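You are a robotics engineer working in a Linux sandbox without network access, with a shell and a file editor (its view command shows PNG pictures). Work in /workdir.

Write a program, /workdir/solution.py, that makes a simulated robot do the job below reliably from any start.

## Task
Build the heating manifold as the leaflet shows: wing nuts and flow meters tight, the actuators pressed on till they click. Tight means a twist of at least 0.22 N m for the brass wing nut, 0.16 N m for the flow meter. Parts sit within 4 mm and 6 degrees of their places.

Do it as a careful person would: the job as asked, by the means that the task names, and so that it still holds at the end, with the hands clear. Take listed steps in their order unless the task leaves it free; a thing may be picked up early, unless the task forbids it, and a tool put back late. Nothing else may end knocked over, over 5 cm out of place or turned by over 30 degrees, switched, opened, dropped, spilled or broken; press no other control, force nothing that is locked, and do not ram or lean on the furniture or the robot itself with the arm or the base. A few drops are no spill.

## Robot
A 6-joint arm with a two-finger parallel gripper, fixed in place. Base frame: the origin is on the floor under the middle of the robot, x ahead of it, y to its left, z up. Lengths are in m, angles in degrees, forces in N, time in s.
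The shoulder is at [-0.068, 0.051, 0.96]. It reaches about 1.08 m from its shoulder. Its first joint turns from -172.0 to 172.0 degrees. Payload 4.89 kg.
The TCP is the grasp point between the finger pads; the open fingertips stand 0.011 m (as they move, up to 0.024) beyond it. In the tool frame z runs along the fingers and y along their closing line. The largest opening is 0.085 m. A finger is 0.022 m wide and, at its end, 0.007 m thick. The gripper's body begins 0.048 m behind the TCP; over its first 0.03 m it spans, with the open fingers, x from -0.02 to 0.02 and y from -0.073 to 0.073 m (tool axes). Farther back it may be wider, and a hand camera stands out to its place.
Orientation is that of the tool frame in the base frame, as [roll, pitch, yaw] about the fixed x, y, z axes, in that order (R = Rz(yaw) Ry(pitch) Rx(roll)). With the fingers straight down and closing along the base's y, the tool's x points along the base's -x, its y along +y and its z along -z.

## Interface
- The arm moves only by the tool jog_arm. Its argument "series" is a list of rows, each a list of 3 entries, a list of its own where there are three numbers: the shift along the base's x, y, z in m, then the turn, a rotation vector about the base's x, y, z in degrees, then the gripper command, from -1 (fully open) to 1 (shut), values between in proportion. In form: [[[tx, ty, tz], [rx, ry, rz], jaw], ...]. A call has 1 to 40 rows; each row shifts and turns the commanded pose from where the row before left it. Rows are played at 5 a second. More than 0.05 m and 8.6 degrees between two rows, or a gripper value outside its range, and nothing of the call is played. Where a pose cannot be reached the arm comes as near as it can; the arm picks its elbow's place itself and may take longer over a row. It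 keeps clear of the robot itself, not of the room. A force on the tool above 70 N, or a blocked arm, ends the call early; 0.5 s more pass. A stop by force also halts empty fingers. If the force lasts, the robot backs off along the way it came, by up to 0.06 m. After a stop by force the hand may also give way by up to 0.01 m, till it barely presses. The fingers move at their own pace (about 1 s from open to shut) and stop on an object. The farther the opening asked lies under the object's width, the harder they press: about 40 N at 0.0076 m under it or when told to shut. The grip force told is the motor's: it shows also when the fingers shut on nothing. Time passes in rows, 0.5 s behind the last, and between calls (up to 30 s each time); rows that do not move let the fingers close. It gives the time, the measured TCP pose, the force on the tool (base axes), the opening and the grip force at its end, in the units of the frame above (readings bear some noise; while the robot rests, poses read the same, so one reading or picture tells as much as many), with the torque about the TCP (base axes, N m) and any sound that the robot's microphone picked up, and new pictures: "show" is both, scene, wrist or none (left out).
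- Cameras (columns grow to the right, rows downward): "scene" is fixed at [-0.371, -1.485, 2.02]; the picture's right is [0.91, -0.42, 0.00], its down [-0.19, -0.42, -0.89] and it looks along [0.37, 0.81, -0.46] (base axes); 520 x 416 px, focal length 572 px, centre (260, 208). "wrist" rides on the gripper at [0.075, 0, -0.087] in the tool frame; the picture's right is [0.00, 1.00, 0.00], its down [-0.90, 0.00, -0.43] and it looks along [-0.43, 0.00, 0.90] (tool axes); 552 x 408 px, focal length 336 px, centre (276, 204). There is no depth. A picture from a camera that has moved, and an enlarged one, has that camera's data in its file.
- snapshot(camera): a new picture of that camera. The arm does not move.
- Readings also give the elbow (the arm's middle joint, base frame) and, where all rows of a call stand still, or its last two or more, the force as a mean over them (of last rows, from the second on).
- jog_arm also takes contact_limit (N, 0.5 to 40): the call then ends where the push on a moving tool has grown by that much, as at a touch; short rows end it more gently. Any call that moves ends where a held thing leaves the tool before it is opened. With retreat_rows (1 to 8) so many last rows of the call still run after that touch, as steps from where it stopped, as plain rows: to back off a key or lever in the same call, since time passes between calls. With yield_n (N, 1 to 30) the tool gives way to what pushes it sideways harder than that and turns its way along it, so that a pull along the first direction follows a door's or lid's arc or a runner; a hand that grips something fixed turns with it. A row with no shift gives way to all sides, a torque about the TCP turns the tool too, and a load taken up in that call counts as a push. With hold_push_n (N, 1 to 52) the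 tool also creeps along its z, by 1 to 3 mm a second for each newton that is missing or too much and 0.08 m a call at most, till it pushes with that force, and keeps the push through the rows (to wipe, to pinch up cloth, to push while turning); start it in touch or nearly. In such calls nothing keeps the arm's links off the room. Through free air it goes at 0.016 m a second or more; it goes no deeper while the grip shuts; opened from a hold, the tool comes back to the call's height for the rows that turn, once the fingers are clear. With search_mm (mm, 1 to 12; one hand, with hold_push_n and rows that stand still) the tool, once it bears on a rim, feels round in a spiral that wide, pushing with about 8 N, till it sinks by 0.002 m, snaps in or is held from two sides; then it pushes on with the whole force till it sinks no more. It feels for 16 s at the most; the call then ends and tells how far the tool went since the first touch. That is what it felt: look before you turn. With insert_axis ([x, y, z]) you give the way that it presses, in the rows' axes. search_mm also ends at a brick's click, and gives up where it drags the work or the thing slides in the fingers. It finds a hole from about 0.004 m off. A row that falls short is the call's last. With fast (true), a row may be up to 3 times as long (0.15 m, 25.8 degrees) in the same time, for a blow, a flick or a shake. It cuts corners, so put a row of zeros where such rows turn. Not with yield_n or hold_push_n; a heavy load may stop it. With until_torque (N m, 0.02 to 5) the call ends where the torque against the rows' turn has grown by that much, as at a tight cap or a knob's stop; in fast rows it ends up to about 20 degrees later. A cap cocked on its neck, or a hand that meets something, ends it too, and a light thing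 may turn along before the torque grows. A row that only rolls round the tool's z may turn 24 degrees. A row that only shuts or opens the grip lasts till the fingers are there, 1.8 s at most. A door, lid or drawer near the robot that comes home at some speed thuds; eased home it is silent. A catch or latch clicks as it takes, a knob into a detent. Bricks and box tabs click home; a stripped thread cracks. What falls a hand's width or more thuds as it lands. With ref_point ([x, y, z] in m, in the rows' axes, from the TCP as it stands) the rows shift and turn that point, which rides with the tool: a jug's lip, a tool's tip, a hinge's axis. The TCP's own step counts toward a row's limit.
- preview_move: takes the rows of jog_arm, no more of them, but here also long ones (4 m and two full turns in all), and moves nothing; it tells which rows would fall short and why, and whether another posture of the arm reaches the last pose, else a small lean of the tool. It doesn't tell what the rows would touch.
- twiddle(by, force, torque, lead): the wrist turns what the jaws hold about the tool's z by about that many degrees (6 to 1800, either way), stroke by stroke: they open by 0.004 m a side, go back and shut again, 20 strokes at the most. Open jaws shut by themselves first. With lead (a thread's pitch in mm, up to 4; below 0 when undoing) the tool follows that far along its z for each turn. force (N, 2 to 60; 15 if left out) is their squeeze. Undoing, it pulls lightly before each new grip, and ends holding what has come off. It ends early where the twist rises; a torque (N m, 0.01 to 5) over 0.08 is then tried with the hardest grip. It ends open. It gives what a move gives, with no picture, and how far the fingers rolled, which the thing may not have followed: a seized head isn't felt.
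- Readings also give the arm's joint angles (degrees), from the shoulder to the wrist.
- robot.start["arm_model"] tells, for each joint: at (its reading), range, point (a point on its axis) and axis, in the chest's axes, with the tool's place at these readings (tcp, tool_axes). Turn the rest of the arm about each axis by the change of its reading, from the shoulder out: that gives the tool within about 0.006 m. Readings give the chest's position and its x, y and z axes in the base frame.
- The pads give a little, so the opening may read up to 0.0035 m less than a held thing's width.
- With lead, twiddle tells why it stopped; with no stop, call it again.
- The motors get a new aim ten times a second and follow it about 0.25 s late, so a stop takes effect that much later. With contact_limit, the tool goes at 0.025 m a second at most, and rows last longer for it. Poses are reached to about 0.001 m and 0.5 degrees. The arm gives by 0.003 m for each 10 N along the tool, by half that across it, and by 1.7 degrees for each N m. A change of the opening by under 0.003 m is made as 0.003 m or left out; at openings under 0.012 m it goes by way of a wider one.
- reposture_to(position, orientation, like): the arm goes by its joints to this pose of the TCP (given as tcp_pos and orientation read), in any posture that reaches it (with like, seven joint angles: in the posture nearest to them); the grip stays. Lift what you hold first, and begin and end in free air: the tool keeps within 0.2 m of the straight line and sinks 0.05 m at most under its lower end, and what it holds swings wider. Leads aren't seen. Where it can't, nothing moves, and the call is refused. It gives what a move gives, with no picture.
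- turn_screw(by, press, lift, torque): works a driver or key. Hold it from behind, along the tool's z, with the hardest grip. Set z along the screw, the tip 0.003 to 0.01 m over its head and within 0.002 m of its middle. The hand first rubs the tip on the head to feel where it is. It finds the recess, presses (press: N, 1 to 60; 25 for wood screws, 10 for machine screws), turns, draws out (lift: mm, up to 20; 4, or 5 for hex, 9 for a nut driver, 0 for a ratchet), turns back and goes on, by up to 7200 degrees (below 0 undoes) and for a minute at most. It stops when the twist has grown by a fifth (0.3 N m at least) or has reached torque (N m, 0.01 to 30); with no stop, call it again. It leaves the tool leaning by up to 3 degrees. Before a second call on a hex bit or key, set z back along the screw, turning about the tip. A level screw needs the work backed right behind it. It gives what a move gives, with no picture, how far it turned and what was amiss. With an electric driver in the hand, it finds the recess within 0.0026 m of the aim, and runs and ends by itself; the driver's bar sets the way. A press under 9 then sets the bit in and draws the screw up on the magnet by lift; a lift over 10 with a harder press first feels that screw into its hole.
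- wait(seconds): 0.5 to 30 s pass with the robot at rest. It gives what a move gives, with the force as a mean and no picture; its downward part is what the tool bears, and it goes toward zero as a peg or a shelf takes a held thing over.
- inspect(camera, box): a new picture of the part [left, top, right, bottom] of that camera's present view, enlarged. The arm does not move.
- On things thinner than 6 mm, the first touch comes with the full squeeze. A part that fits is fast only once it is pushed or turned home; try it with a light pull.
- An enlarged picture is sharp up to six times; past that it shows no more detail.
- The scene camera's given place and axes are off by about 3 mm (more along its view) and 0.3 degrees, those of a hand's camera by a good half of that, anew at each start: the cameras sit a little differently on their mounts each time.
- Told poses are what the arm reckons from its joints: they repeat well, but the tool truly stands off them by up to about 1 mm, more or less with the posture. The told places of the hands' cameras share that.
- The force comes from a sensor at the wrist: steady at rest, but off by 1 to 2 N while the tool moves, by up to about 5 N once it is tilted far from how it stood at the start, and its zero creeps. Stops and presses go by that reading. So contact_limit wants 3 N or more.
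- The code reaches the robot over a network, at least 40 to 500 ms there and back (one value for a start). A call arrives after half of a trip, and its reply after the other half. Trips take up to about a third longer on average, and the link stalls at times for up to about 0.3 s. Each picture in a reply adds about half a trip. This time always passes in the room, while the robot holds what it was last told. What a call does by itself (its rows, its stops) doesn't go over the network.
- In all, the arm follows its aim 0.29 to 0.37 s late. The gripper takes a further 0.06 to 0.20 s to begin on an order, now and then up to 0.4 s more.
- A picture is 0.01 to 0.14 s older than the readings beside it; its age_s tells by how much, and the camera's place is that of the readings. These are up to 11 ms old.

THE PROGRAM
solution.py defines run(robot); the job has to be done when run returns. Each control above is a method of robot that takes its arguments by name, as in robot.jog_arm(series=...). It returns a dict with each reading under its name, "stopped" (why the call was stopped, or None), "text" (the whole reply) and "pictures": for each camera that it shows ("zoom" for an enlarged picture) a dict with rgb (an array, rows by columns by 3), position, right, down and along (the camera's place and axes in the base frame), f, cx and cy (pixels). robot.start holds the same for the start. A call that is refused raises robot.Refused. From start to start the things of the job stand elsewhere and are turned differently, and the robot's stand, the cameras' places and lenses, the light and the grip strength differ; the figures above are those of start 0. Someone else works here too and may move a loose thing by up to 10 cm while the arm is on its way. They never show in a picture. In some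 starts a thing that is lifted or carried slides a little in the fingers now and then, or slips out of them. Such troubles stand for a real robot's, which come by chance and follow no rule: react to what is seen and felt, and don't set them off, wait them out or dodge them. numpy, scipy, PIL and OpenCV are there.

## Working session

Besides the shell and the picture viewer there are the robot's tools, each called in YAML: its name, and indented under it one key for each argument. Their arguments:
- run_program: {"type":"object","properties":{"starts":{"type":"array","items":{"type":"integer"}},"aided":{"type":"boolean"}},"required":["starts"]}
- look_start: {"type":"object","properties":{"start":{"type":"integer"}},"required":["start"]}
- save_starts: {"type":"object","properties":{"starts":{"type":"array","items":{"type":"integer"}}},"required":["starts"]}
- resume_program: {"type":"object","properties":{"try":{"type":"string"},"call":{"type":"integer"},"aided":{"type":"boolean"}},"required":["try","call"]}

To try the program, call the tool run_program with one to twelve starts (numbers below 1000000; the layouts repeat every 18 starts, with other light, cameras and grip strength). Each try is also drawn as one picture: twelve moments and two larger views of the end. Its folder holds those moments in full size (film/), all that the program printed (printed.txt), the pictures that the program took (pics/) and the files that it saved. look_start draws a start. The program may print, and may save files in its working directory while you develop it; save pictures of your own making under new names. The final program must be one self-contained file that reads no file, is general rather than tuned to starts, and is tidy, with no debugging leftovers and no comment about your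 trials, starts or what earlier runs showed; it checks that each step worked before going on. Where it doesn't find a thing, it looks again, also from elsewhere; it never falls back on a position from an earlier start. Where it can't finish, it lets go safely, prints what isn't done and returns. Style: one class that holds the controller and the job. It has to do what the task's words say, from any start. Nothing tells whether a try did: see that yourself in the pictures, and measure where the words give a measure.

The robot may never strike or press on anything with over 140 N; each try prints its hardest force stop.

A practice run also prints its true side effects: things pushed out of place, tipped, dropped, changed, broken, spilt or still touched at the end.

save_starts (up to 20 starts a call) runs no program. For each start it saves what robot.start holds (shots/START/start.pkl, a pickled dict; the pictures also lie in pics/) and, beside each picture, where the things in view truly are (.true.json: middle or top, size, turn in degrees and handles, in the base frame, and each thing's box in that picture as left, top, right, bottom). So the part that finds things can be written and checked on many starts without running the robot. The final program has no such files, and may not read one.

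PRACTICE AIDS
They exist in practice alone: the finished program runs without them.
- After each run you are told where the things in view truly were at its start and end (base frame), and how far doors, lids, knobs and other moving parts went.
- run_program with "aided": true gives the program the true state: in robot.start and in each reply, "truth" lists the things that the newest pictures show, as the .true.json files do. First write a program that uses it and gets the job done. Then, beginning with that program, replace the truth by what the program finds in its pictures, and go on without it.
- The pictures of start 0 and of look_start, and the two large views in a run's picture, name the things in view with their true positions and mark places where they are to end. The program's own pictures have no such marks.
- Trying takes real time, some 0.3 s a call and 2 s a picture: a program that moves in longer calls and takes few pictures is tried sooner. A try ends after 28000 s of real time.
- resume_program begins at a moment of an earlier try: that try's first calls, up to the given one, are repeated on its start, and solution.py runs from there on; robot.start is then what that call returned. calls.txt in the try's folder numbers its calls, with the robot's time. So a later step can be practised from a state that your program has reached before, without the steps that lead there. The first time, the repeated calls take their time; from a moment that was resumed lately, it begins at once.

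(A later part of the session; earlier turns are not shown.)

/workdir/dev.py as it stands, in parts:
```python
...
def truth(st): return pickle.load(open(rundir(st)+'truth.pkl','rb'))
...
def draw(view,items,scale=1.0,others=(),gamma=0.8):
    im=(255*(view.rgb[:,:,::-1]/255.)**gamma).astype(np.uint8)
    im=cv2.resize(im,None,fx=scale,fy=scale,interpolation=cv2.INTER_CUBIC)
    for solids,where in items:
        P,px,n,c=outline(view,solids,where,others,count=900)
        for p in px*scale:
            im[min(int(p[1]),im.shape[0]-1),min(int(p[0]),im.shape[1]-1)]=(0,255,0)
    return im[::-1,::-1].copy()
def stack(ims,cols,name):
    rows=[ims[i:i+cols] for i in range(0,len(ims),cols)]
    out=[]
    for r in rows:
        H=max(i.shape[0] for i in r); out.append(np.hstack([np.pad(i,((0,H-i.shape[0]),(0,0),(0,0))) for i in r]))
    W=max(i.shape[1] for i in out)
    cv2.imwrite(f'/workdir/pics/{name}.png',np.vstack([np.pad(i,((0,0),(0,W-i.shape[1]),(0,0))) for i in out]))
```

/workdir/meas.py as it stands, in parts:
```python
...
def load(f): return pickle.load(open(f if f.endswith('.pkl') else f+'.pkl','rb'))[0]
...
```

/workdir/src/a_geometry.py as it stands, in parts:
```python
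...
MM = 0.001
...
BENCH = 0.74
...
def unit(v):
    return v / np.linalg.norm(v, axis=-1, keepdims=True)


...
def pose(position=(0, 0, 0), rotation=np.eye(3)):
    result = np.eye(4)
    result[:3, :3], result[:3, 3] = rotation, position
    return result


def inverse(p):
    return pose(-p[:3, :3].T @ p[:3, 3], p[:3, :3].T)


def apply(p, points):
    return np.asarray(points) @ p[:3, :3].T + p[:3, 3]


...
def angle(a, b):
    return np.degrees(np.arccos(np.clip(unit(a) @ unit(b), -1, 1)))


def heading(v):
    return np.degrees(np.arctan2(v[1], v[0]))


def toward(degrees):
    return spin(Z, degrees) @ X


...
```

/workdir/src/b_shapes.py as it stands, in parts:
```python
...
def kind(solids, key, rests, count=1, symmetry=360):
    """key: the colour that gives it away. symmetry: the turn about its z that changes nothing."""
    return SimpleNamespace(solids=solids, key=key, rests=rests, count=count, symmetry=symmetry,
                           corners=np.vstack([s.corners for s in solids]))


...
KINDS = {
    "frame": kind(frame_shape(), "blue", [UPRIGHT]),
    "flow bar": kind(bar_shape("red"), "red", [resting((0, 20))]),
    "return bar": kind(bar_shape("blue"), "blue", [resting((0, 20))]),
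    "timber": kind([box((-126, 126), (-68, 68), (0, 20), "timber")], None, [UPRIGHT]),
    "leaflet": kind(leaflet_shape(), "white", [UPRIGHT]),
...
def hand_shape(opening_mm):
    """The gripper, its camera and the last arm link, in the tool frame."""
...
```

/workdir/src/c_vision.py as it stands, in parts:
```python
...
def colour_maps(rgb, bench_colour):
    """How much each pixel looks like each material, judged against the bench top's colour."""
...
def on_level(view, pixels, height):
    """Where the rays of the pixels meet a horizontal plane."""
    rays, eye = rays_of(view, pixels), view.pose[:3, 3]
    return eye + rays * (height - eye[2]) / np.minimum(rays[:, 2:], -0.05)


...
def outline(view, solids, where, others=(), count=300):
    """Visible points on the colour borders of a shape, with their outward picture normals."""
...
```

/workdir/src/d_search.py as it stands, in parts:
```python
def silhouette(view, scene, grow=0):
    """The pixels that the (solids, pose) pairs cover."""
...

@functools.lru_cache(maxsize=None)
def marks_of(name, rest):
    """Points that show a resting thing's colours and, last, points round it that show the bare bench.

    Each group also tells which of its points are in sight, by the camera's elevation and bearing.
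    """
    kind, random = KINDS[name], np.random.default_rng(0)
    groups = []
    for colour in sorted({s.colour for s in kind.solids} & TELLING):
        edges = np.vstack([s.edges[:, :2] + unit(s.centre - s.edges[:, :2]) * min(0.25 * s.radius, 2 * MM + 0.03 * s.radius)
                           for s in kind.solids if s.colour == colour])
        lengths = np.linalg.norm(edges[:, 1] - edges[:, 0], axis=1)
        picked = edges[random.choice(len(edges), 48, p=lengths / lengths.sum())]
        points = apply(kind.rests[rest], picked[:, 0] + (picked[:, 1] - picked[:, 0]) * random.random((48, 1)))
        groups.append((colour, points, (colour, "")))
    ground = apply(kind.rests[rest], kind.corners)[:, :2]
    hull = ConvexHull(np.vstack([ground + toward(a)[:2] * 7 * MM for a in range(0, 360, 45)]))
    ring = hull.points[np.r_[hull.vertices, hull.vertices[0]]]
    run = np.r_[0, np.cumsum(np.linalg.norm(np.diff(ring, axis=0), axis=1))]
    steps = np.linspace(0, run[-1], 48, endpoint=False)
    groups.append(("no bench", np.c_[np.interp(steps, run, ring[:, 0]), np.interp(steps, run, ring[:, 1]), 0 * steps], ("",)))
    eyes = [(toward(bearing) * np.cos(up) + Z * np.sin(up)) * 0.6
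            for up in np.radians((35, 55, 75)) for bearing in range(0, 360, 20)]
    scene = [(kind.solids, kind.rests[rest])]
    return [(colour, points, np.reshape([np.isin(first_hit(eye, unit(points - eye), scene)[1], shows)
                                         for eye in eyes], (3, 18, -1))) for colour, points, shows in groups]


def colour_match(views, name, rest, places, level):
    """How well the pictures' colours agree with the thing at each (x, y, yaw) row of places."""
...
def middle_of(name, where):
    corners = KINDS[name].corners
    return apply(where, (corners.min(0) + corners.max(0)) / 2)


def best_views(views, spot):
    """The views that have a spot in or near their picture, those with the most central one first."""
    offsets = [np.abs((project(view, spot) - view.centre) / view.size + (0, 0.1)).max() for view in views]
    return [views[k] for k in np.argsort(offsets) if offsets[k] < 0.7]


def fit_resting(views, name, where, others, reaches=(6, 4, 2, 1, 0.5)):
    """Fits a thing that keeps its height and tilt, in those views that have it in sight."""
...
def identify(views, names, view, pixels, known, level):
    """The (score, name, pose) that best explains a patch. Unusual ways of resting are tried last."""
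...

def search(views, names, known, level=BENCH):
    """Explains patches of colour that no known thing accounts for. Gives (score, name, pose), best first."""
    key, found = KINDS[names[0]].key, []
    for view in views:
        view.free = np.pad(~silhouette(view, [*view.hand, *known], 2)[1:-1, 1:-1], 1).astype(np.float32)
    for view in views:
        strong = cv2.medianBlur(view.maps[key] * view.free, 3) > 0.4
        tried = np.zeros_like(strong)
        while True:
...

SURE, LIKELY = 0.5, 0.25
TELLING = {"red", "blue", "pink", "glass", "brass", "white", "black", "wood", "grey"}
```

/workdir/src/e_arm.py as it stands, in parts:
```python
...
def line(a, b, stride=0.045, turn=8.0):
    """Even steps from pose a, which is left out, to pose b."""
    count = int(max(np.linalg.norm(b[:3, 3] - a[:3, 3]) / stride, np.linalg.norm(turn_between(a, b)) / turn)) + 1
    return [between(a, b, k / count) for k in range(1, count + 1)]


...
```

```bash
cd /workdir; cat body.py tdet.py tplan.py mm.py; ls runs/009_start14 runs/009_start0; cat runs/009_start0/printed.txt | head -40
```

```text
def run(robot):
    b=Dev(robot); t=time.time()
    views,close=b.survey()
    print('bench',b.bench_colour,'mount',(b.mount[:3,3]-MOUNT[:3,3])*1e3,turn_between(MOUNT,b.mount),'frame',b.frame.pose[:3,3]*1e3,heading(b.frame.pose[:3,0]),'t',b.reading['time'],time.time()-t)
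    b.save()
    if abs(b.frame.pose[0,3]-.552)<.004:
        for k in range(3): b.pause(2); b.say('still')
        for k in range(4): b.play([shifted(b.tool,X*.4*MM)]*3); b.say('x+.4')
        for k in range(4): b.play([shifted(b.tool,Z*.2*MM)]*3); b.say('z+.2')
        for k in range(4): b.play([pose(b.tool[:3,3],spin(X,.2)@b.tool[:3,:3])]*3); b.say('rx+.2')
        b.play([shifted(b.tool,X*30*MM)]); b.say('x+30'); b.pause(); b.say('still'); b.pause(); b.say('still')
from dev import *
import time
NAMES={'manifold frame':'frame','flow bar':'flow bar','return bar':'return bar','bar clamp':'clamp','lock ring':'ring','brass wing nut':'nut','flow meter':'meter','valve actuator':'actuator','meter holder':'holder','leaflet':'leaflet'}
cams=pickle.load(open('cams.pkl','rb'))[1]
for st in map(int,sys.argv[1:]):
    views=[mkview(rundir(st)+'s%d'%k,st,cams.get(st,np.eye(4))) for k in range(5)]
    try: T=truth(st)
    except: T=[]
    known=[]; out=[]; t0=time.time()
    for names in [['frame'],['return bar'],['flow bar'],['leaflet'],['carton'],['holder'],['actuator'],['clamp'],['ring'],['meter','nut']]:
        t1=time.time()
        F=search(views,names,known); cnt={n:0 for n in names}; line=[]
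        for sup,n,w in F[:sum(KINDS[n].count for n in names)+1]:
            ok=cnt[n]<KINDS[n].count; cnt[n]+=ok
            c=middle_of(n,w); d=min([np.hypot(*(np.array(t['centre'])-c)[:2])*1e3 for t in T if NAMES.get(t['name'])==n],default=999)
            if n in('meter','actuator','nut') and d<30:
                t=min([t for t in T if NAMES.get(t['name'])==n],key=lambda t:np.hypot(*(np.array(t['centre'])-c)[:2])); e=(heading(w[:3,2])-t['yaw']+(90 if n=='nut' else 0)+180)%360-180
                if abs(e)>12 and not (n=='meter' and 55<abs(e)<100): line.append('YAW%.0f:'%e)
            tilt=round(angle(w[:3,2],Z))
            line.append(f"{'' if ok else '('}{n[0] if len(names)>1 else ''}{sup:.2f}{'/%.0f'%d if d<30 else '/?'}{'^%d'%tilt if tilt!=round(angle(KINDS[n].rests[0][:3,2],Z)) else ''}{'' if ok else ')'}")
            if ok: known.append((KINDS[n].solids,w))
            if ok and n=='flow bar':
                other=known[-2][1]; known.append((KINDS["timber"].solids,pose(np.r_[(w[:2,3]+other[:2,3])/2,BENCH],w[:3,:3])))
        out.append(names[0][:4]+' '+' '.join(line)+('' if all(cnt[n]==KINDS[n].count for n in names) else ' MISSING'))
    print(st,'%.0fs'%(time.time()-t0),' | '.join(out),flush=True)
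    pickle.dump([(next((n for n in KINDS if KINDS[n].solids is s),'timber'),w) for s,w in known],open(f'/tmp/world{st}.pkl','wb'))
    stack([draw(v,[k for k in known if k[0] is not KINDS["timber"].solids]) for v in views],3,f'det{st}')
from dev import *
import time
def seat(name,F,k=0):
    if name=='flow bar': return F@pose((0,.045,.034))
    if name=='return bar': return F@pose((0,-.045,.034))
    if name=='clamp': return F@pose((STUDS[k]*MM,0,.060))
    if name=='nut': return F@pose((STUDS[k]*MM,0,.080))
    if name=='meter': return F@pose((PORTS[k]*MM,.045,.034+.03625))
    if name=='ring': return F@pose((PORTS[k]*MM,.045,.034+.03625+.0233))
    return F@pose((PORTS[k]*MM,-.045,.070))
for st in map(int,sys.argv[1:]):
    W=[[n,w] for n,w in pickle.load(open(f'/tmp/world{st}.pkl','rb'))]
    F=W[0][1]; t0=time.time()
    area=ConvexHull(np.array([w[:2,3] for n,w in W if n not in('carton',)])).equations
    out=[]
    for name in ['flow bar','return bar','clamp','nut','meter','ring','actuator']:
        for k,th in enumerate([t for t in W if t[0]==name]):
            line=[]
            for it in range(4):
                maps=relief([(KINDS[n].solids,w) for n,w in W if w is not th[1]])
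                G=grips_of(name,th[1]); S=seat(name,F,k); sym=KINDS[name].symmetry
                goals=turned(S,15 if sym==0 or name=='nut' else sym)
                g=best_grip(maps,G,goals,3 if name in('nut','actuator','meter') else 35); lab='S'
                if g is None and name=='meter': g=best_grip(maps,G,goals,65); lab='P'
                if g is None:
                    spots=free_spots(maps,area)
                    if name in('nut','actuator'):
                        goals=[p for s in spots for p in turned(pose(s),30)]; g=best_grip(maps,G,goals,65); lab='U'
                    if g is None:
                        goals=[pose(s,spin(Z,a))@KINDS[name].rests[0] for s in spots for a in range(0,360,30)]; g=best_grip(maps,G,goals,65); lab='M'
                r=np.linalg.norm(middle_of(name,th[1])[:2]-SHOULDER[:2])
                if g is None: line.append('FAIL r=%.3f'%r); th[1]=S; break
                goal=next(placings(maps,g.inside,g.width,goals))[1]
                nar=narrowness(maps,g.tool,g.width)
                line.append('%s%d%s%s'%(lab,angle(g.tool[:3,2],-Z),'!' if nar>1 else '','(%.2f c%.1f)'%(r,g.cost) if lab=='M' else ''))
                th[1]=goal
                if lab=='S': break
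            out.append(name[0]+':'+','.join(line))
    print(st,'%.0fs'%(time.time()-t0),' '.join(out).replace(',S0',''),flush=True)
import sys,cv2,numpy as np,os
# mm.py out cols [-r] files
out=sys.argv[1]; cols=int(sys.argv[2]); fs=sys.argv[3:]
rot=False; sc=1.0
while fs[0].startswith('-'):
    if fs[0]=='-r': rot=True
    else: sc=float(fs[0][2:])
    fs=fs[1:]
ims=[]
for f in fs:
    im=cv2.imread(f if f.endswith('.png') else f+'.png')
    if rot: im=im[::-1,::-1].copy()
    if sc!=1: im=cv2.resize(im,None,fx=sc,fy=sc,interpolation=cv2.INTER_AREA if sc<1 else cv2.INTER_CUBIC)
    cv2.putText(im,os.path.basename(f)[:24],(3,14),0,0.5,(0,255,255),1); ims.append(im)
H=max(i.shape[0] for i in ims);W=max(i.shape[1] for i in ims)
rows=(len(ims)+cols-1)//cols
M=np.zeros((H*rows,W*cols,3),np.uint8)
for k,i in enumerate(ims): M[k//cols*H:k//cols*H+i.shape[0],k%cols*W:k%cols*W+i.shape[1]]=i
cv2.imwrite('/workdir/pics/'+out+'.png',M)
runs/009_start0:
calls.txt
film
film.png
log.txt
pics
printed.txt
solution.py
state030.pkl
v002.pkl
v002.png
v004.pkl
v004.png
v006.pkl
v006.png
v008.pkl
v008.png
v010.pkl
v010.png
v012.pkl
v012.png
v014.pkl
v014.png
v016.pkl
v016.png
v018.pkl
v018.png
v020.pkl
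v020.png
v022.pkl
v022.png
v024.pkl
v024.png
v026.pkl
v026.png
v028.pkl
v028.png
v030.pkl
v030.png

runs/009_start14:
calls.txt
film
film.png
log.txt
pics
printed.txt
solution.py
v002.pkl
v002.png
v004.pkl
v004.png
v006.pkl
v006.png
v008.pkl
v008.png
v010.pkl
v010.png
v012.pkl
v012.png
v014.pkl
v014.png
v016.pkl
v016.png
bench [104.  81.  58.] mount [ 0.69 -0.09 -3.71] [-0.09 -0.04  0.06] frame [551.47 659.7  740.23] -51.09494084169293 t 70.9 49.63172435760498
state at call 30
31 still t 72.5 [500.6 722.5 977.6] [179.8, 0.2, 128.6] F [0.2, -0.3, 0.1] T [0.04, 0.04, 0.0] op 0.0852 0.1  
32 still t 73.9 [500.6 722.5 977.5] [179.8, 0.2, 128.6] F [0.2, -0.3, 0.3] T [0.04, 0.03, 0.01] op 0.0852 0.1  
33 still t 75.2 [500.6 722.5 977.5] [179.8, 0.2, 128.6] F [0.2, -0.7, 0.1] T [0.09, 0.02, 0.0] op 0.0852 0.0  
34 x+.4 t 76.7 [500.6 722.5 977.6] [179.8, 0.2, 128.6] F [0.3, -0.2, -0.1] T [0.02, 0.05, 0.0] op 0.0852 0.0  
35 x+.4 t 78.2 [501.3 722.1 977.4] [179.8, 0.2, 128.6] F [0.2, -0.3, 0.1] T [0.03, 0.02, 0.01] op 0.0852 0.1  
36 x+.4 t 79.8 [501.3 722.1 977.4] [179.8, 0.2, 128.6] F [-0.1, -0.5, 0.2] T [0.06, -0.01, 0.0] op 0.0852 0.1  
37 x+.4 t 81.2 [501.8 723.2 977.4] [179.8, 0.2, 128.6] F [0.1, -0.2, 0.1] T [0.02, 0.03, 0.02] op 0.0852 0.1  
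38 z+.2 t 82.8 [501.8 723.2 977.4] [179.8, 0.2, 128.6] F [-0.2, 0.2, 0.3] T [-0.03, -0.02, 0.01] op 0.0852 0.1  
39 z+.2 t 84.3 [501.8 723.2 977.4] [179.8, 0.2, 128.6] F [0.0, -0.1, 0.1] T [0.0, 0.0, 0.01] op 0.0852 0.3  
40 z+.2 t 85.8 [501.8 723.2 977.4] [179.8, 0.2, 128.6] F [-0.3, -0.1, 0.1] T [0.0, -0.05, 0.0] op 0.0852 0.0  
41 z+.2 t 87.2 [501.7 722.9 978.3] [179.8, 0.2, 128.6] F [-0.1, 0.0, -0.1] T [-0.02, -0.01, 0.0] op 0.0852 0.0  
42 rx+.2 t 88.8 [501.7 723.  978.3] [179.8, 0.2, 128.6] F [0.1, -0.1, 0.1] T [0.01, 0.03, 0.0] op 0.0852 0.0  
43 rx+.2 t 90.3 [501.7 723.  978.3] [179.8, 0.2, 128.6] F [0.1, -0.2, -0.1] T [0.03, 0.01, -0.01] op 0.0852 0.0  
44 rx+.2 t 91.8 [501.7 722.8 978.4] [179.4, 0.0, 128.6] F [0.0, -0.4, 0.0] T [0.05, 0.01, 0.01] op 0.0852 0.0  
45 rx+.2 t 93.2 [501.7 722.8 978.3] [179.4, 0.0, 128.6] F [-0.3, -0.6, -0.4] T [0.08, -0.04, 0.0] op 0.0852 0.1  
46 x+30 t 94.3 [532.  722.5 978.3] [179.5, -0.5, 128.6] F [-0.4, -0.2, -0.6] T [0.02, -0.06, 0.0] op 0.0852 0.1  
47 still t 95.5 [531.9 722.6 978.2] [179.5, -0.4, 128.6] F [-0.5, -0.1, -0.5] T [0.02, -0.06, 0.0] op 0.0852 0.1  
48 still t 96.6 [531.9 722.5 978.2] [179.5, -0.4, 128.6] F [-0.2, -0.2, -0.5] T [0.02, -0.02, 0.01] op 0.0852 0.0  
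```

View /workdir/start0/pics/000_scene.png

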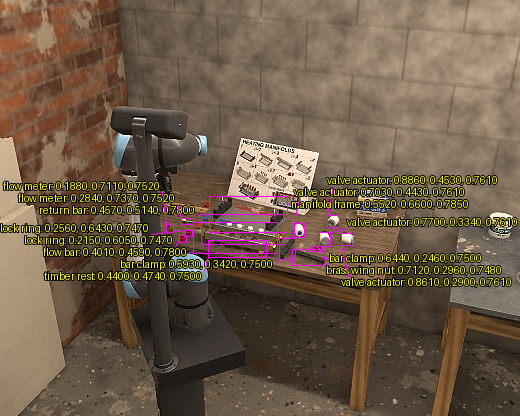

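```bash
cd /workdir; python3 mm.py a 4 -r -s0.7 runs/009_start14/v0*.png; python3 mm.py b 4 -r -s0.7 runs/009_start0/v0*.png
```

```text
(no output)
```

View /workdir/pics/a.png

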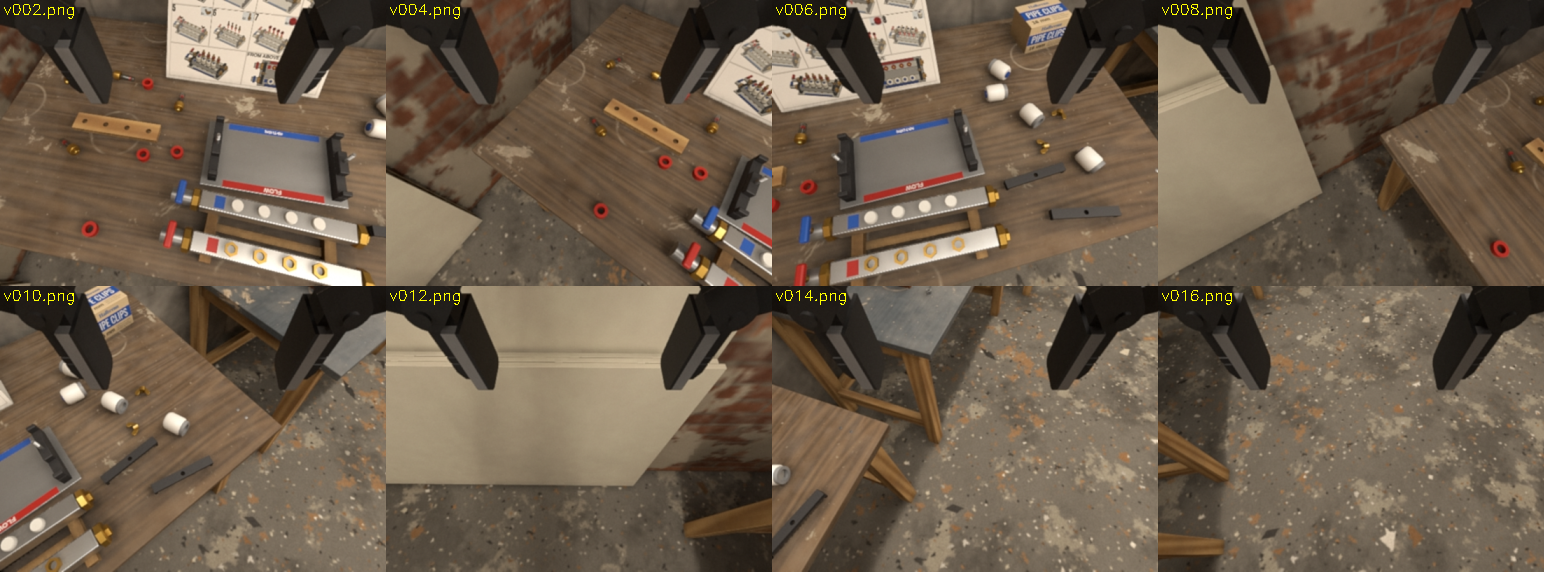

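View /workdir/pics/b.png

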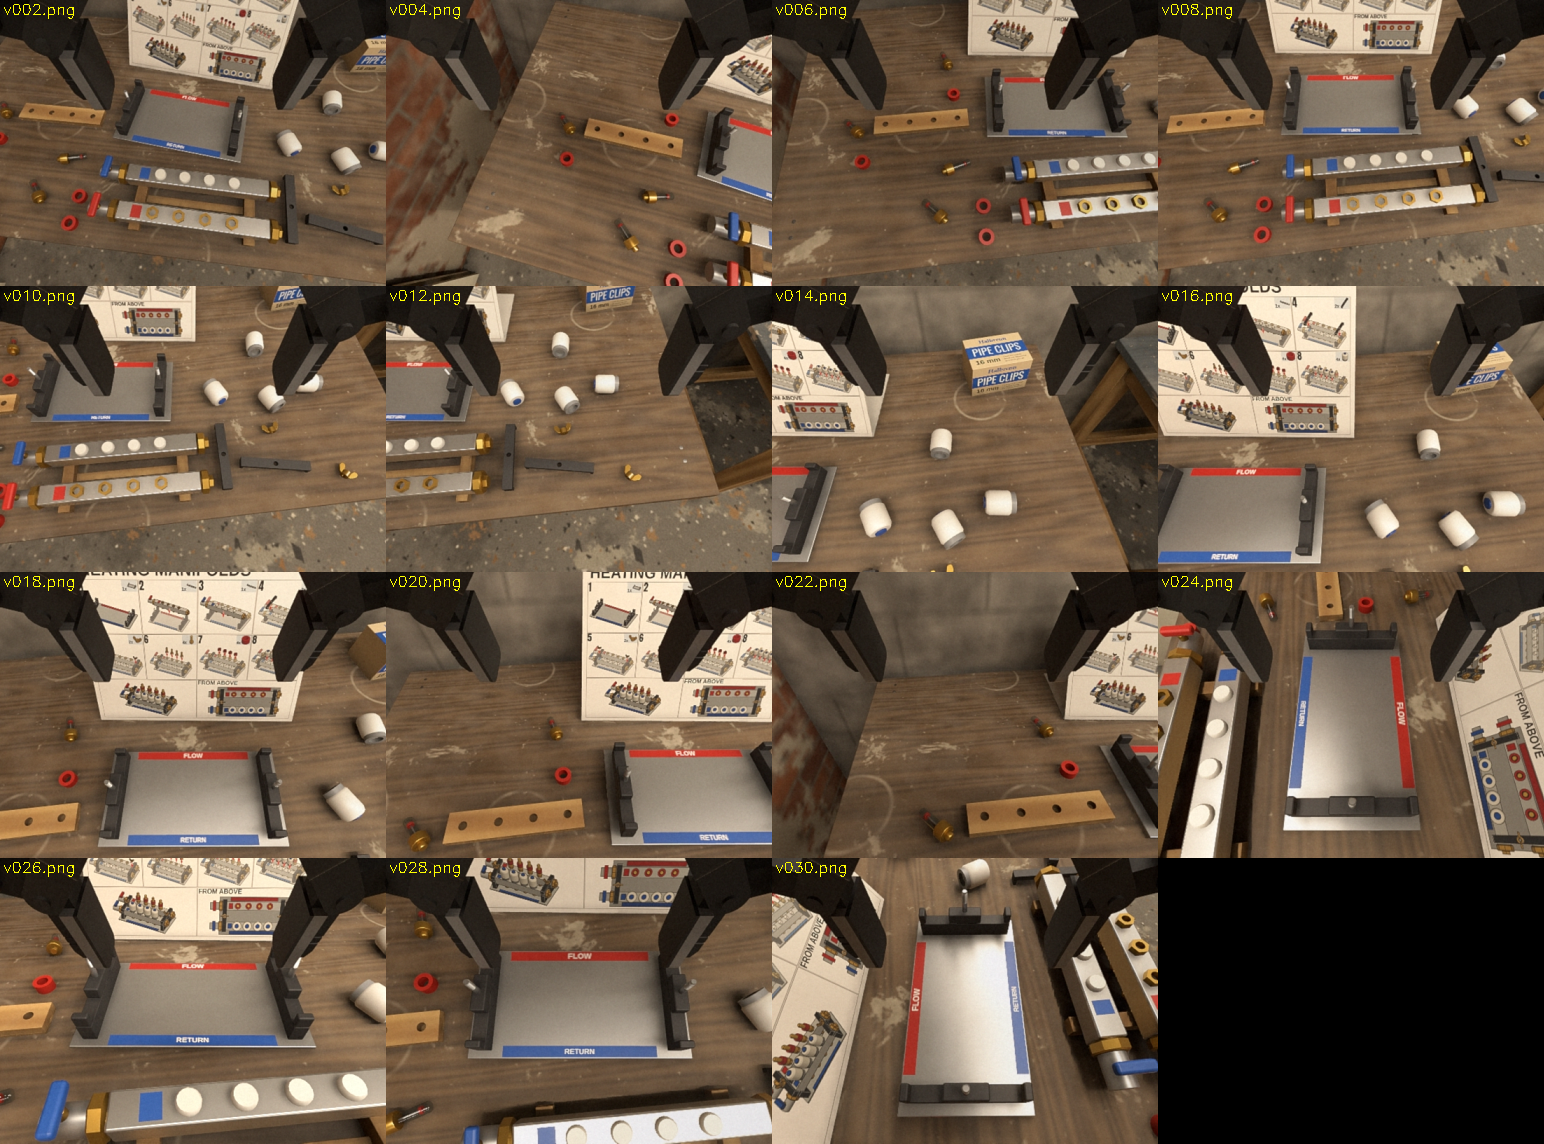

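```bash
cd /workdir; cat >> dev.py <<'EOF'
def loadview(f,mount=None,bench=None):
    d=pickle.load(open(f,'rb')); rgb=d['rgb']
    b=bench if bench is not None else d['bench'] if d['bench'] is not None else np.median(rgb[...,1])*np.array([1.23,1,0.77])
    return SimpleNamespace(tool=d['tool'],pose=d['pose'] if mount is None else d['tool']@mount,f=d['f'],centre=d['centre'],size=np.array(rgb.shape[1::-1]),rgb=rgb,maps=colour_maps(rgb,b),
        hand=[(hand_shape(round(d['opening']/MM))[:8],d['tool'])],opening=d['opening'],bench=b)
EOF
cat > t1.py <<'EOF'
from dev import *
ims=[]
for f in ['runs/009_start14/v002.pkl','runs/009_start14/v006.pkl','runs/009_start9/v002.pkl','runs/009_start9/v004.pkl','runs/009_start9/v006.pkl','runs/009_start0/v002.pkl','runs/009_start2/v002.pkl','runs/009_start5/v002.pkl','runs/009_start8/v002.pkl']:
    v=loadview(f); F=search([v],['frame'],[])
    print(f,v.bench,[(round(s,2),w[:3,3].round(3),round(heading(w[:3,0]))) for s,n,w in F])
    if F:
        w=F[0][2]; print('  support',fit_resting([v],'frame',w,[])[1],'match',colour_match([v],'frame',0,np.array([[*w[:2,3],np.radians(heading(w[:3,0]))]]),BENCH))
    ims.append(draw(v,[(KINDS['frame'].solids,w) for s,n,w in F[:1]],0.9))
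stack(ims,3,'a')
EOF
export OMP_NUM_THREADS=1 OPENBLAS_NUM_THREADS=1; timeout 500 python3 t1.py
```

```text
runs/009_start14/v002.pkl [108.24  88.    67.76] [(np.float64(0.44), array([0.613, 0.479, 0.74 ]), 135)]
  support 0.7128549596453024 match [0.164]
runs/009_start14/v006.pkl [113.16  92.    70.84] []
runs/009_start9/v002.pkl [102.09  83.    63.91] [(np.float64(0.44), array([0.517, 0.589, 0.74 ]), -49)]
  support 0.5657872333178567 match [0.2599]
runs/009_start9/v004.pkl [88.56 72.   55.44] [(np.float64(0.44), array([0.517, 0.588, 0.74 ]), -49)]
  support 0.558181836792067 match [0.261]
runs/009_start9/v006.pkl [103.32  84.    64.68] [(np.float64(0.5), array([0.518, 0.588, 0.74 ]), -49)]
  support 0.7068077543610856 match [0.2753]
runs/009_start0/v002.pkl [100.86  82.    63.14] [(np.float64(0.51), array([0.551, 0.658, 0.74 ]), -51)]
  support 0.6967649585319584 match [0.3113]
runs/009_start2/v002.pkl [118.08  96.    73.92] [(np.float64(0.54), array([0.567, 0.612, 0.74 ]), -45)]
  support 0.7839971909665655 match [0.3306]
runs/009_start5/v002.pkl [79.95 65.   50.05] [(np.float64(0.51), array([ 0.632, -0.229,  0.74 ]), -85)]
  support 0.7661173898444482 match [0.2716]
runs/009_start8/v002.pkl [103.32  84.    64.68] [(np.float64(0.53), array([0.575, 0.578, 0.74 ]), -45)]
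  support 0.7874342566297489 match [0.3383]
```

View /workdir/pics/a.png

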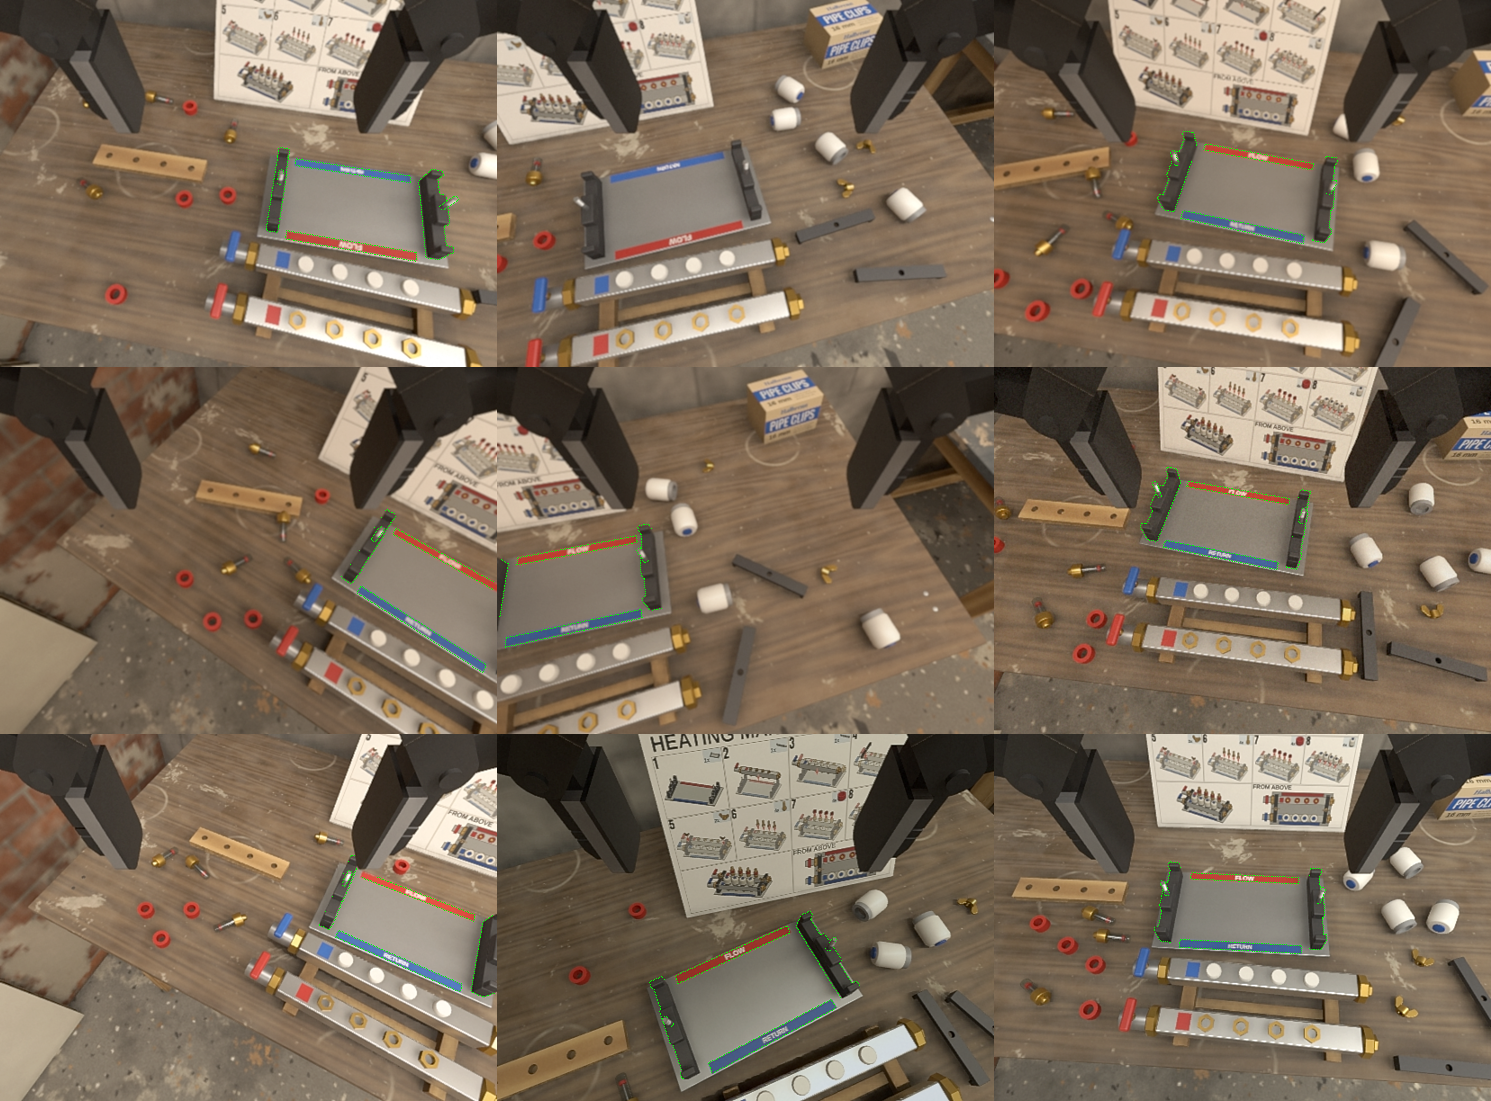

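```bash
cd /workdir; python3 - <<'EOF'
s=open('src/d_search.py').read()
old="""        edges = np.vstack([s.edges[:, :2] + unit(s.centre - s.edges[:, :2]) * min(0.25 * s.radius, 2 * MM + 0.03 * s.radius)
                           for s in kind.solids if s.colour == colour])
"""
new="""        edges = np.vstack([inner_edges(s) for s in kind.solids if s.colour == colour])
"""
assert old in s
s=s.replace(old,new)
s=s.replace('''@functools.lru_cache(maxsize=None)
def marks_of''','''def inner_edges(s):
    """The ends of a solid's edges, drawn in a little from its outline."""
    half = np.ptp(s.corners, axis=0) / 2
    return s.centre + (s.edges[:, :2] - s.centre) * np.maximum(0.65, 1 - 3.5 * MM / half)


@functools.lru_cache(maxsize=None)
def marks_of''')
open('src/d_search.py','w').write(s)
EOF
cat > tdet2.py <<'EOF'
from dev import *
import time
NAMES={'manifold frame':'frame','flow bar':'flow bar','return bar':'return bar','bar clamp':'clamp','lock ring':'ring','brass wing nut':'nut','flow meter':'meter','valve actuator':'actuator','meter holder':'holder','leaflet':'leaflet'}
for st in map(int,sys.argv[1:]):
    d=f'runs/009_start{st}/'; S=pickle.load(open(sorted(glob.glob(d+'state*.pkl'))[0],'rb'))
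    fs=sorted(glob.glob(d+'v*.pkl'))[-14:]
    views=[loadview(f,S['mount'],S['bench_colour']) for f in fs[:10]]
    T=truth(st)
    known=[]; out=[]; t0=time.time()
    for names in [['frame'],['return bar'],['flow bar'],['leaflet'],['carton'],['holder'],['actuator'],['clamp'],['ring'],['meter','nut']]:
        t1=time.time()
        F=search(views,names,known); cnt={n:0 for n in names}; line=[]
        for sup,n,w in F[:sum(KINDS[n].count for n in names)+1]:
            ok=cnt[n]<KINDS[n].count; cnt[n]+=ok
            c=middle_of(n,w); d=min([np.hypot(*(np.array(t['centre'])-c)[:2])*1e3 for t in T if NAMES.get(t['name'])==n],default=999)
            tilt=round(angle(w[:3,2],Z))
            line.append(f"{'' if ok else '('}{n[0] if len(names)>1 else ''}{sup:.2f}{'/%.0f'%d if d<30 else '/?'}{'^%d'%tilt if tilt!=round(angle(KINDS[n].rests[0][:3,2],Z)) else ''}{'' if ok else ')'}")
            if ok: known.append((KINDS[n].solids,w))
            if ok and n=='flow bar':
                other=known[-2][1]; known.append((KINDS["timber"].solids,pose(np.r_[(w[:2,3]+other[:2,3])/2,BENCH],w[:3,:3])))
        out.append(names[0][:4]+' '+' '.join(line)+('' if all(cnt[n]==KINDS[n].count for n in names) else ' MISSING')+' [%.0fs]'%(time.time()-t1))
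    print(st,'%.0fs'%(time.time()-t0),' | '.join(out),flush=True)
    pickle.dump([(next((n for n in KINDS if KINDS[n].solids is s),'timber'),w) for s,w in known],open(f'/tmp/world{st}.pkl','wb'))
    stack([draw(v,[k for k in known if k[0] is not KINDS["timber"].solids],.8) for v in views],4,f'det{st}')
EOF
export OMP_NUM_THREADS=1 OPENBLAS_NUM_THREADS=1; (timeout 550 python3 t1.py | grep -v support; timeout 400 python3 tdet2.py 8 9) & timeout 550 python3 tdet2.py 0 2 5; wait
```

```text
runs/009_start14/v002.pkl [108.24  88.    67.76] [(np.float64(0.59), array([0.613, 0.479, 0.74 ]), 135)]
runs/009_start14/v006.pkl [113.16  92.    70.84] [(np.float64(0.6), array([0.613, 0.479, 0.74 ]), 136)]
runs/009_start9/v002.pkl [102.09  83.    63.91] [(np.float64(0.55), array([0.517, 0.589, 0.74 ]), -49)]
runs/009_start9/v004.pkl [88.56 72.   55.44] [(np.float64(0.55), array([0.517, 0.588, 0.74 ]), -49)]
runs/009_start9/v006.pkl [103.32  84.    64.68] [(np.float64(0.63), array([0.518, 0.588, 0.74 ]), -49)]
runs/009_start0/v002.pkl [100.86  82.    63.14] [(np.float64(0.63), array([0.551, 0.658, 0.74 ]), -51)]
runs/009_start2/v002.pkl [118.08  96.    73.92] [(np.float64(0.69), array([0.567, 0.612, 0.74 ]), -45)]
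runs/009_start5/v002.pkl [79.95 65.   50.05] [(np.float64(0.68), array([ 0.632, -0.229,  0.74 ]), -85)]
runs/009_start8/v002.pkl [103.32  84.    64.68] [(np.float64(0.7), array([0.575, 0.578, 0.74 ]), -45)]
0 39s fram 0.80/0 [1s] | retu 0.77/1 [1s] | flow 0.72/0 (0.25/?) [2s] | leaf 0.81/? (0.41/?) [4s] | cart 0.45/? [1s] | hold 0.60/? (0.47/?) [3s] | actu 0.83/1 0.75/1 0.70/1 0.62/1 [1s] | clam 0.87/1 0.78/1 (0.56/?) [24s] | ring 0.83/0 0.77/0 0.74/0 0.65/1 [0s] | mete n0.78/0 m0.71/1 m0.71/1 m0.66/? m0.65/1 n0.64/1 [2s]
8 53s fram 0.77/1 [1s] | retu 0.75/1 [1s] | flow 0.66/1 (0.27/?) [2s] | leaf 0.51/? (0.26/?) [4s] | cart 0.46/? (0.34/?) [1s] | hold 0.58/? (0.35/?) [4s] | actu 0.67/? 0.66/1 0.65/1 0.60/1 [1s] | clam 0.88/0 0.72/1 (0.48/?^180) [37s] | ring 0.78/0 0.78/1 0.76/1 0.76/1 [0s] | mete m0.72/1 m0.71/1 n0.69/1 n0.66/1 m0.65/1 m0.55/1 [2s]
2 37s fram 0.77/0 (0.41/?) [1s] | retu 0.76/1 [1s] | flow 0.67/1 [1s] | leaf 0.74/? (0.49/?) [3s] | cart 0.50/? [1s] | hold 0.55/? (0.30/?) [3s] | actu 0.72/0 0.71/? 0.64/? 0.52/1 [1s] | clam 0.82/0 0.80/2 (0.53/?) [22s] | ring 0.80/0 0.75/1 0.73/1 0.72/0 [0s] | mete n0.77/1 n0.71/1 m0.68/1 m0.65/? m0.63/1 m0.63/1 [3s]
9 59s fram 0.69/1 [0s] | retu 0.73/0 [0s] | flow 0.59/0 [1s] | leaf 0.43/? [3s] | cart  MISSING [0s] | hold 0.48/? (0.36/?) [4s] | actu 0.55/2 0.52/? 0.50/1 0.50/1 [1s] | clam 0.80/2 0.69/1 (0.48/?) [44s] | ring 0.78/2 0.77/1 0.72/1 0.72/1 [0s] | mete n0.75/1 m0.63/2 n0.61/3 m0.60/? m0.56/2 m0.48/2 (n0.36/?) [5s]
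5 40s fram 0.80/0 (0.30/?) [1s] | retu 0.81/1 [1s] | flow 0.75/1 [1s] | leaf 0.66/? (0.46/?) [6s] | cart 0.44/? [1s] | hold 0.60/? (0.47/?) [4s] | actu 0.72/? 0.70/1 0.68/0 0.65/? (0.26/?) [1s] | clam 0.82/1 0.80/0 (0.50/?) [23s] | ring 0.84/1 0.82/1 0.81/1 0.80/0 [0s] | mete m0.74/? m0.73/0 m0.73/1 n0.72/0 m0.72/1 n0.68/0 [2s]
```

```bash
cd /workdir; python3 - <<'EOF'
s=open('src/d_search.py').read()
i=s.index('def search(views'); j=s.index('SURE, LIKELY')
s=s[:i]+'''def overlap(a, b):
    """Whether two (name, pose) pairs would take up the same room."""
    return any(np.any(np.all(apply(inverse(q) @ p, inner_points(m)) @ s.planes[:, :3].T + s.planes[:, 3] < 0, axis=1))
               for (m, p), (n, q) in ((a, b), (b, a)) for s in KINDS[n].solids)


@functools.lru_cache(maxsize=None)
def inner_points(name):
    ends = np.vstack([(inner_edges(s) + s.centre) / 2 for s in KINDS[name].solids])
    return np.vstack([ends[:, 0], ends.mean(1), *(s.centre for s in KINDS[name].solids)])


def search(views, wanted, known, within, level=BENCH):
    """Explains patches of colour that no known thing accounts for, until the wanted names are surely found.

    within tells which places to consider. Gives (score, name, pose) triples, best first.
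    """
    names, found = sorted(set(wanted)), []
    key = KINDS[names[0]].key
    for view in views:
        view.free = np.pad(~silhouette(view, [*view.hand, *known], 2)[1:-1, 1:-1], 1).astype(np.float32)
    for view in views:
        strong = cv2.medianBlur(view.maps[key] * view.free, 3) > 0.4
        tried = np.zeros_like(strong)
        while sorted(name for score, name, _ in found if score > CERTAIN) != sorted(wanted):
            tried |= silhouette(view, [(KINDS[n].solids, where) for score, n, where in found if score > SURE], 3)
            count, labels, stats, _ = cv2.connectedComponentsWithStats((strong & ~tried).astype(np.uint8))
            largest = 1 + np.argmax(stats[1:, cv2.CC_STAT_AREA]) if count > 1 else 0
            if not largest or stats[largest, cv2.CC_STAT_AREA] < (25 if key in ("brass", "red") else 90):
                break
            patch = labels == largest
            pixels = cv2.findContours(patch.astype(np.uint8), cv2.RETR_EXTERNAL, cv2.CHAIN_APPROX_NONE)[0][0][:, 0] + 0.5
            spot = on_level(view, pixels.mean(0), level)[0]
            near = [view, *(v for v in best_views(views, spot) if v is not view)][:4]
            best = identify(near, names, view, pixels, known, level) if within(spot) else (0,)
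            if best[0] > LIKELY:
                rivals = [other for other in found if overlap(best[1:], other[1:])]
                if all(other[0] < best[0] for other in rivals):
                    found = [best, *(other for other in found if not any(other is rival for rival in rivals))]
                    if best[0] > SURE and silhouette(view, [(KINDS[best[1]].solids, best[2])], 3)[patch].any():
                        continue
            tried |= patch
    return sorted(found, key=lambda option: -option[0])


'''+s[j:].replace('SURE, LIKELY = 0.5, 0.25','CERTAIN, SURE, LIKELY = 0.65, 0.5, 0.25')
open('src/d_search.py','w').write(s)
s=open('tdet2.py').read()
s=s.replace("F=search(views,names,known);","F=search(views,[n for n in names for _ in range(KINDS[n].count)],known,within);")
s=s.replace("    T=truth(st)\n","""    T=truth(st)
    Fp=S['frame'].pose; A=S['ahead']
    def within(p):
        r,a=(p-Fp[:3,3])@toward(A-90),(p-Fp[:3,3])@toward(A)
        return abs(r)<.7 and -.36<a<.5
""").replace("    pickle.dump(","""    print('   ',' '.join('%s(%d,%d)'%(next((n for n in KINDS if KINDS[n].solids is s),'timber')[:2],(w[:3,3]-Fp[:3,3])@toward(A-90)*1e3,(w[:3,3]-Fp[:3,3])@toward(A)*1e3) for s,w in known))
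    pickle.dump(""")
open('tdet2.py','w').write(s)
EOF
export OMP_NUM_THREADS=1 OPENBLAS_NUM_THREADS=1; timeout 400 python3 tdet2.py 8 9 & timeout 550 python3 tdet2.py 0 2 5; wait
```

```text
0 22s fram 0.80/0 [0s] | retu 0.77/1 [0s] | flow 0.72/0 [0s] | leaf 0.81/? [1s] | cart 0.45/? [1s] | hold 0.60/? (0.40/?) [3s] | actu 0.83/1 0.75/1 0.70/1 0.62/1 [1s] | clam 0.87/1 0.78/1 (0.49/?^180) [15s] | ring 0.83/0 0.77/0 0.74/0 0.65/1 [0s] | mete n0.78/0 m0.71/1 m0.71/1 m0.66/? m0.65/1 n0.64/1 [2s]
8 24s fram 0.77/1 [0s] | retu 0.75/1 [0s] | flow 0.66/1 [0s] | leaf 0.51/? [4s] | cart 0.46/? [1s] | hold 0.58/? (0.35/?) [4s] | actu 0.67/? 0.66/1 0.65/1 0.60/1 [1s] | clam 0.88/0 0.72/1 (0.48/?^180) [12s] | ring 0.78/0 0.78/1 0.76/1 0.76/1 [0s] | mete m0.72/1 m0.71/1 n0.69/1 n0.66/1 m0.65/1 m0.55/1 [3s]
    fr(0,0) re(71,-163) fl(78,-241) ti(75,-202) le(7,161) ca(492,338) ho(-310,-48) ac(369,101) ac(405,-59) ac(248,4) ac(510,8) cl(379,-187) cl(273,-168) ri(-238,28) ri(-429,-148) ri(-172,-240) ri(-168,-297) nu(519,-211) me(-242,-270) me(-250,103) me(-439,-89) me(-256,-172) nu(387,-114)
2 20s fram 0.77/0 [0s] | retu 0.76/1 [0s] | flow 0.67/1 [0s] | leaf 0.74/? [2s] | cart 0.50/? [1s] | hold 0.55/? (0.30/?) [3s] | actu 0.72/0 0.71/? 0.64/? 0.52/1 [1s] | clam 0.82/0 0.80/2 (0.49/?) [9s] | ring 0.80/0 0.75/1 0.73/1 0.72/0 [0s] | mete n0.77/1 n0.71/1 m0.68/1 m0.65/? m0.63/1 m0.63/1 [2s]
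    fr(0,0) re(38,-142) fl(35,-220) ti(37,-181) le(6,216) ca(500,326) ho(-340,26) ac(383,21) ac(296,-30) ac(338,97) ac(244,103) cl(315,-253) cl(397,-149) ri(-248,-124) ri(-308,-91) ri(-235,-200) ri(-375,-50) me(-306,-191) me(-463,-80) nu(313,-91) nu(264,-176) me(-263,-70) me(-299,-21)
9 30s fram 0.69/1 [0s] | retu 0.73/0 [0s] | flow 0.59/0 [1s] | leaf 0.43/? [4s] | cart  MISSING [0s] | hold 0.48/? (0.28/?) [4s] | actu 0.55/2 0.52/? 0.50/1 0.50/1 [2s] | clam 0.70/3 0.69/1 (0.48/?) [14s] | ring 0.78/2 0.77/1 0.72/1 0.72/1 [0s] | mete n0.75/1 m0.63/2 n0.61/3 m0.60/? m0.56/2 m0.48/2 (n0.36/?) [5s]
    fr(0,0) re(17,-149) fl(23,-227) ti(20,-188) le(-118,155) ho(-385,-33) ac(264,-82) ac(203,114) ac(196,164) ac(484,-165) cl(337,-59) cl(254,-205) ri(-266,63) ri(-370,-245) ri(-228,-231) ri(-280,-275) nu(438,-67) me(-322,-197) nu(285,227) me(-306,-23) me(-186,-122) me(-469,82)
    fr(0,0) re(-10,-143) fl(-14,-221) ti(-12,-182) le(-9,194) ca(480,311) ho(-358,9) ac(407,-118) ac(402,-13) ac(198,-44) ac(355,-205) cl(316,-119) cl(297,186) ri(-371,-154) ri(-388,-231) ri(-43,129) ri(-449,-195) nu(190,-228) nu(262,-185) me(-495,-103) me(-443,-55) me(-271,-123) me(-230,119)
5 21s fram 0.80/0 [0s] | retu 0.81/1 [0s] | flow 0.75/1 [0s] | leaf 0.66/? [6s] | cart 0.44/? [1s] | hold 0.60/? (0.39/?) [4s] | actu 0.72/? 0.70/1 0.68/0 0.65/? [1s] | clam 0.82/1 0.80/0 (0.50/?) [8s] | ring 0.84/1 0.82/1 0.81/1 0.80/0 [0s] | mete m0.74/? m0.73/0 m0.73/1 n0.72/0 m0.72/1 n0.68/0 [1s]
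    fr(0,0) re(19,-149) fl(12,-226) ti(15,-188) le(154,135) ca(546,264) ho(-316,38) ac(336,-15) ac(486,-126) ac(239,39) ac(257,-65) cl(304,-216) cl(239,-192) ri(-255,154) ri(-129,234) ri(-371,-58) ri(-293,-60) me(-485,9) me(-221,-186) me(-226,-87) nu(454,-28) me(-280,-145) nu(430,-160)
```

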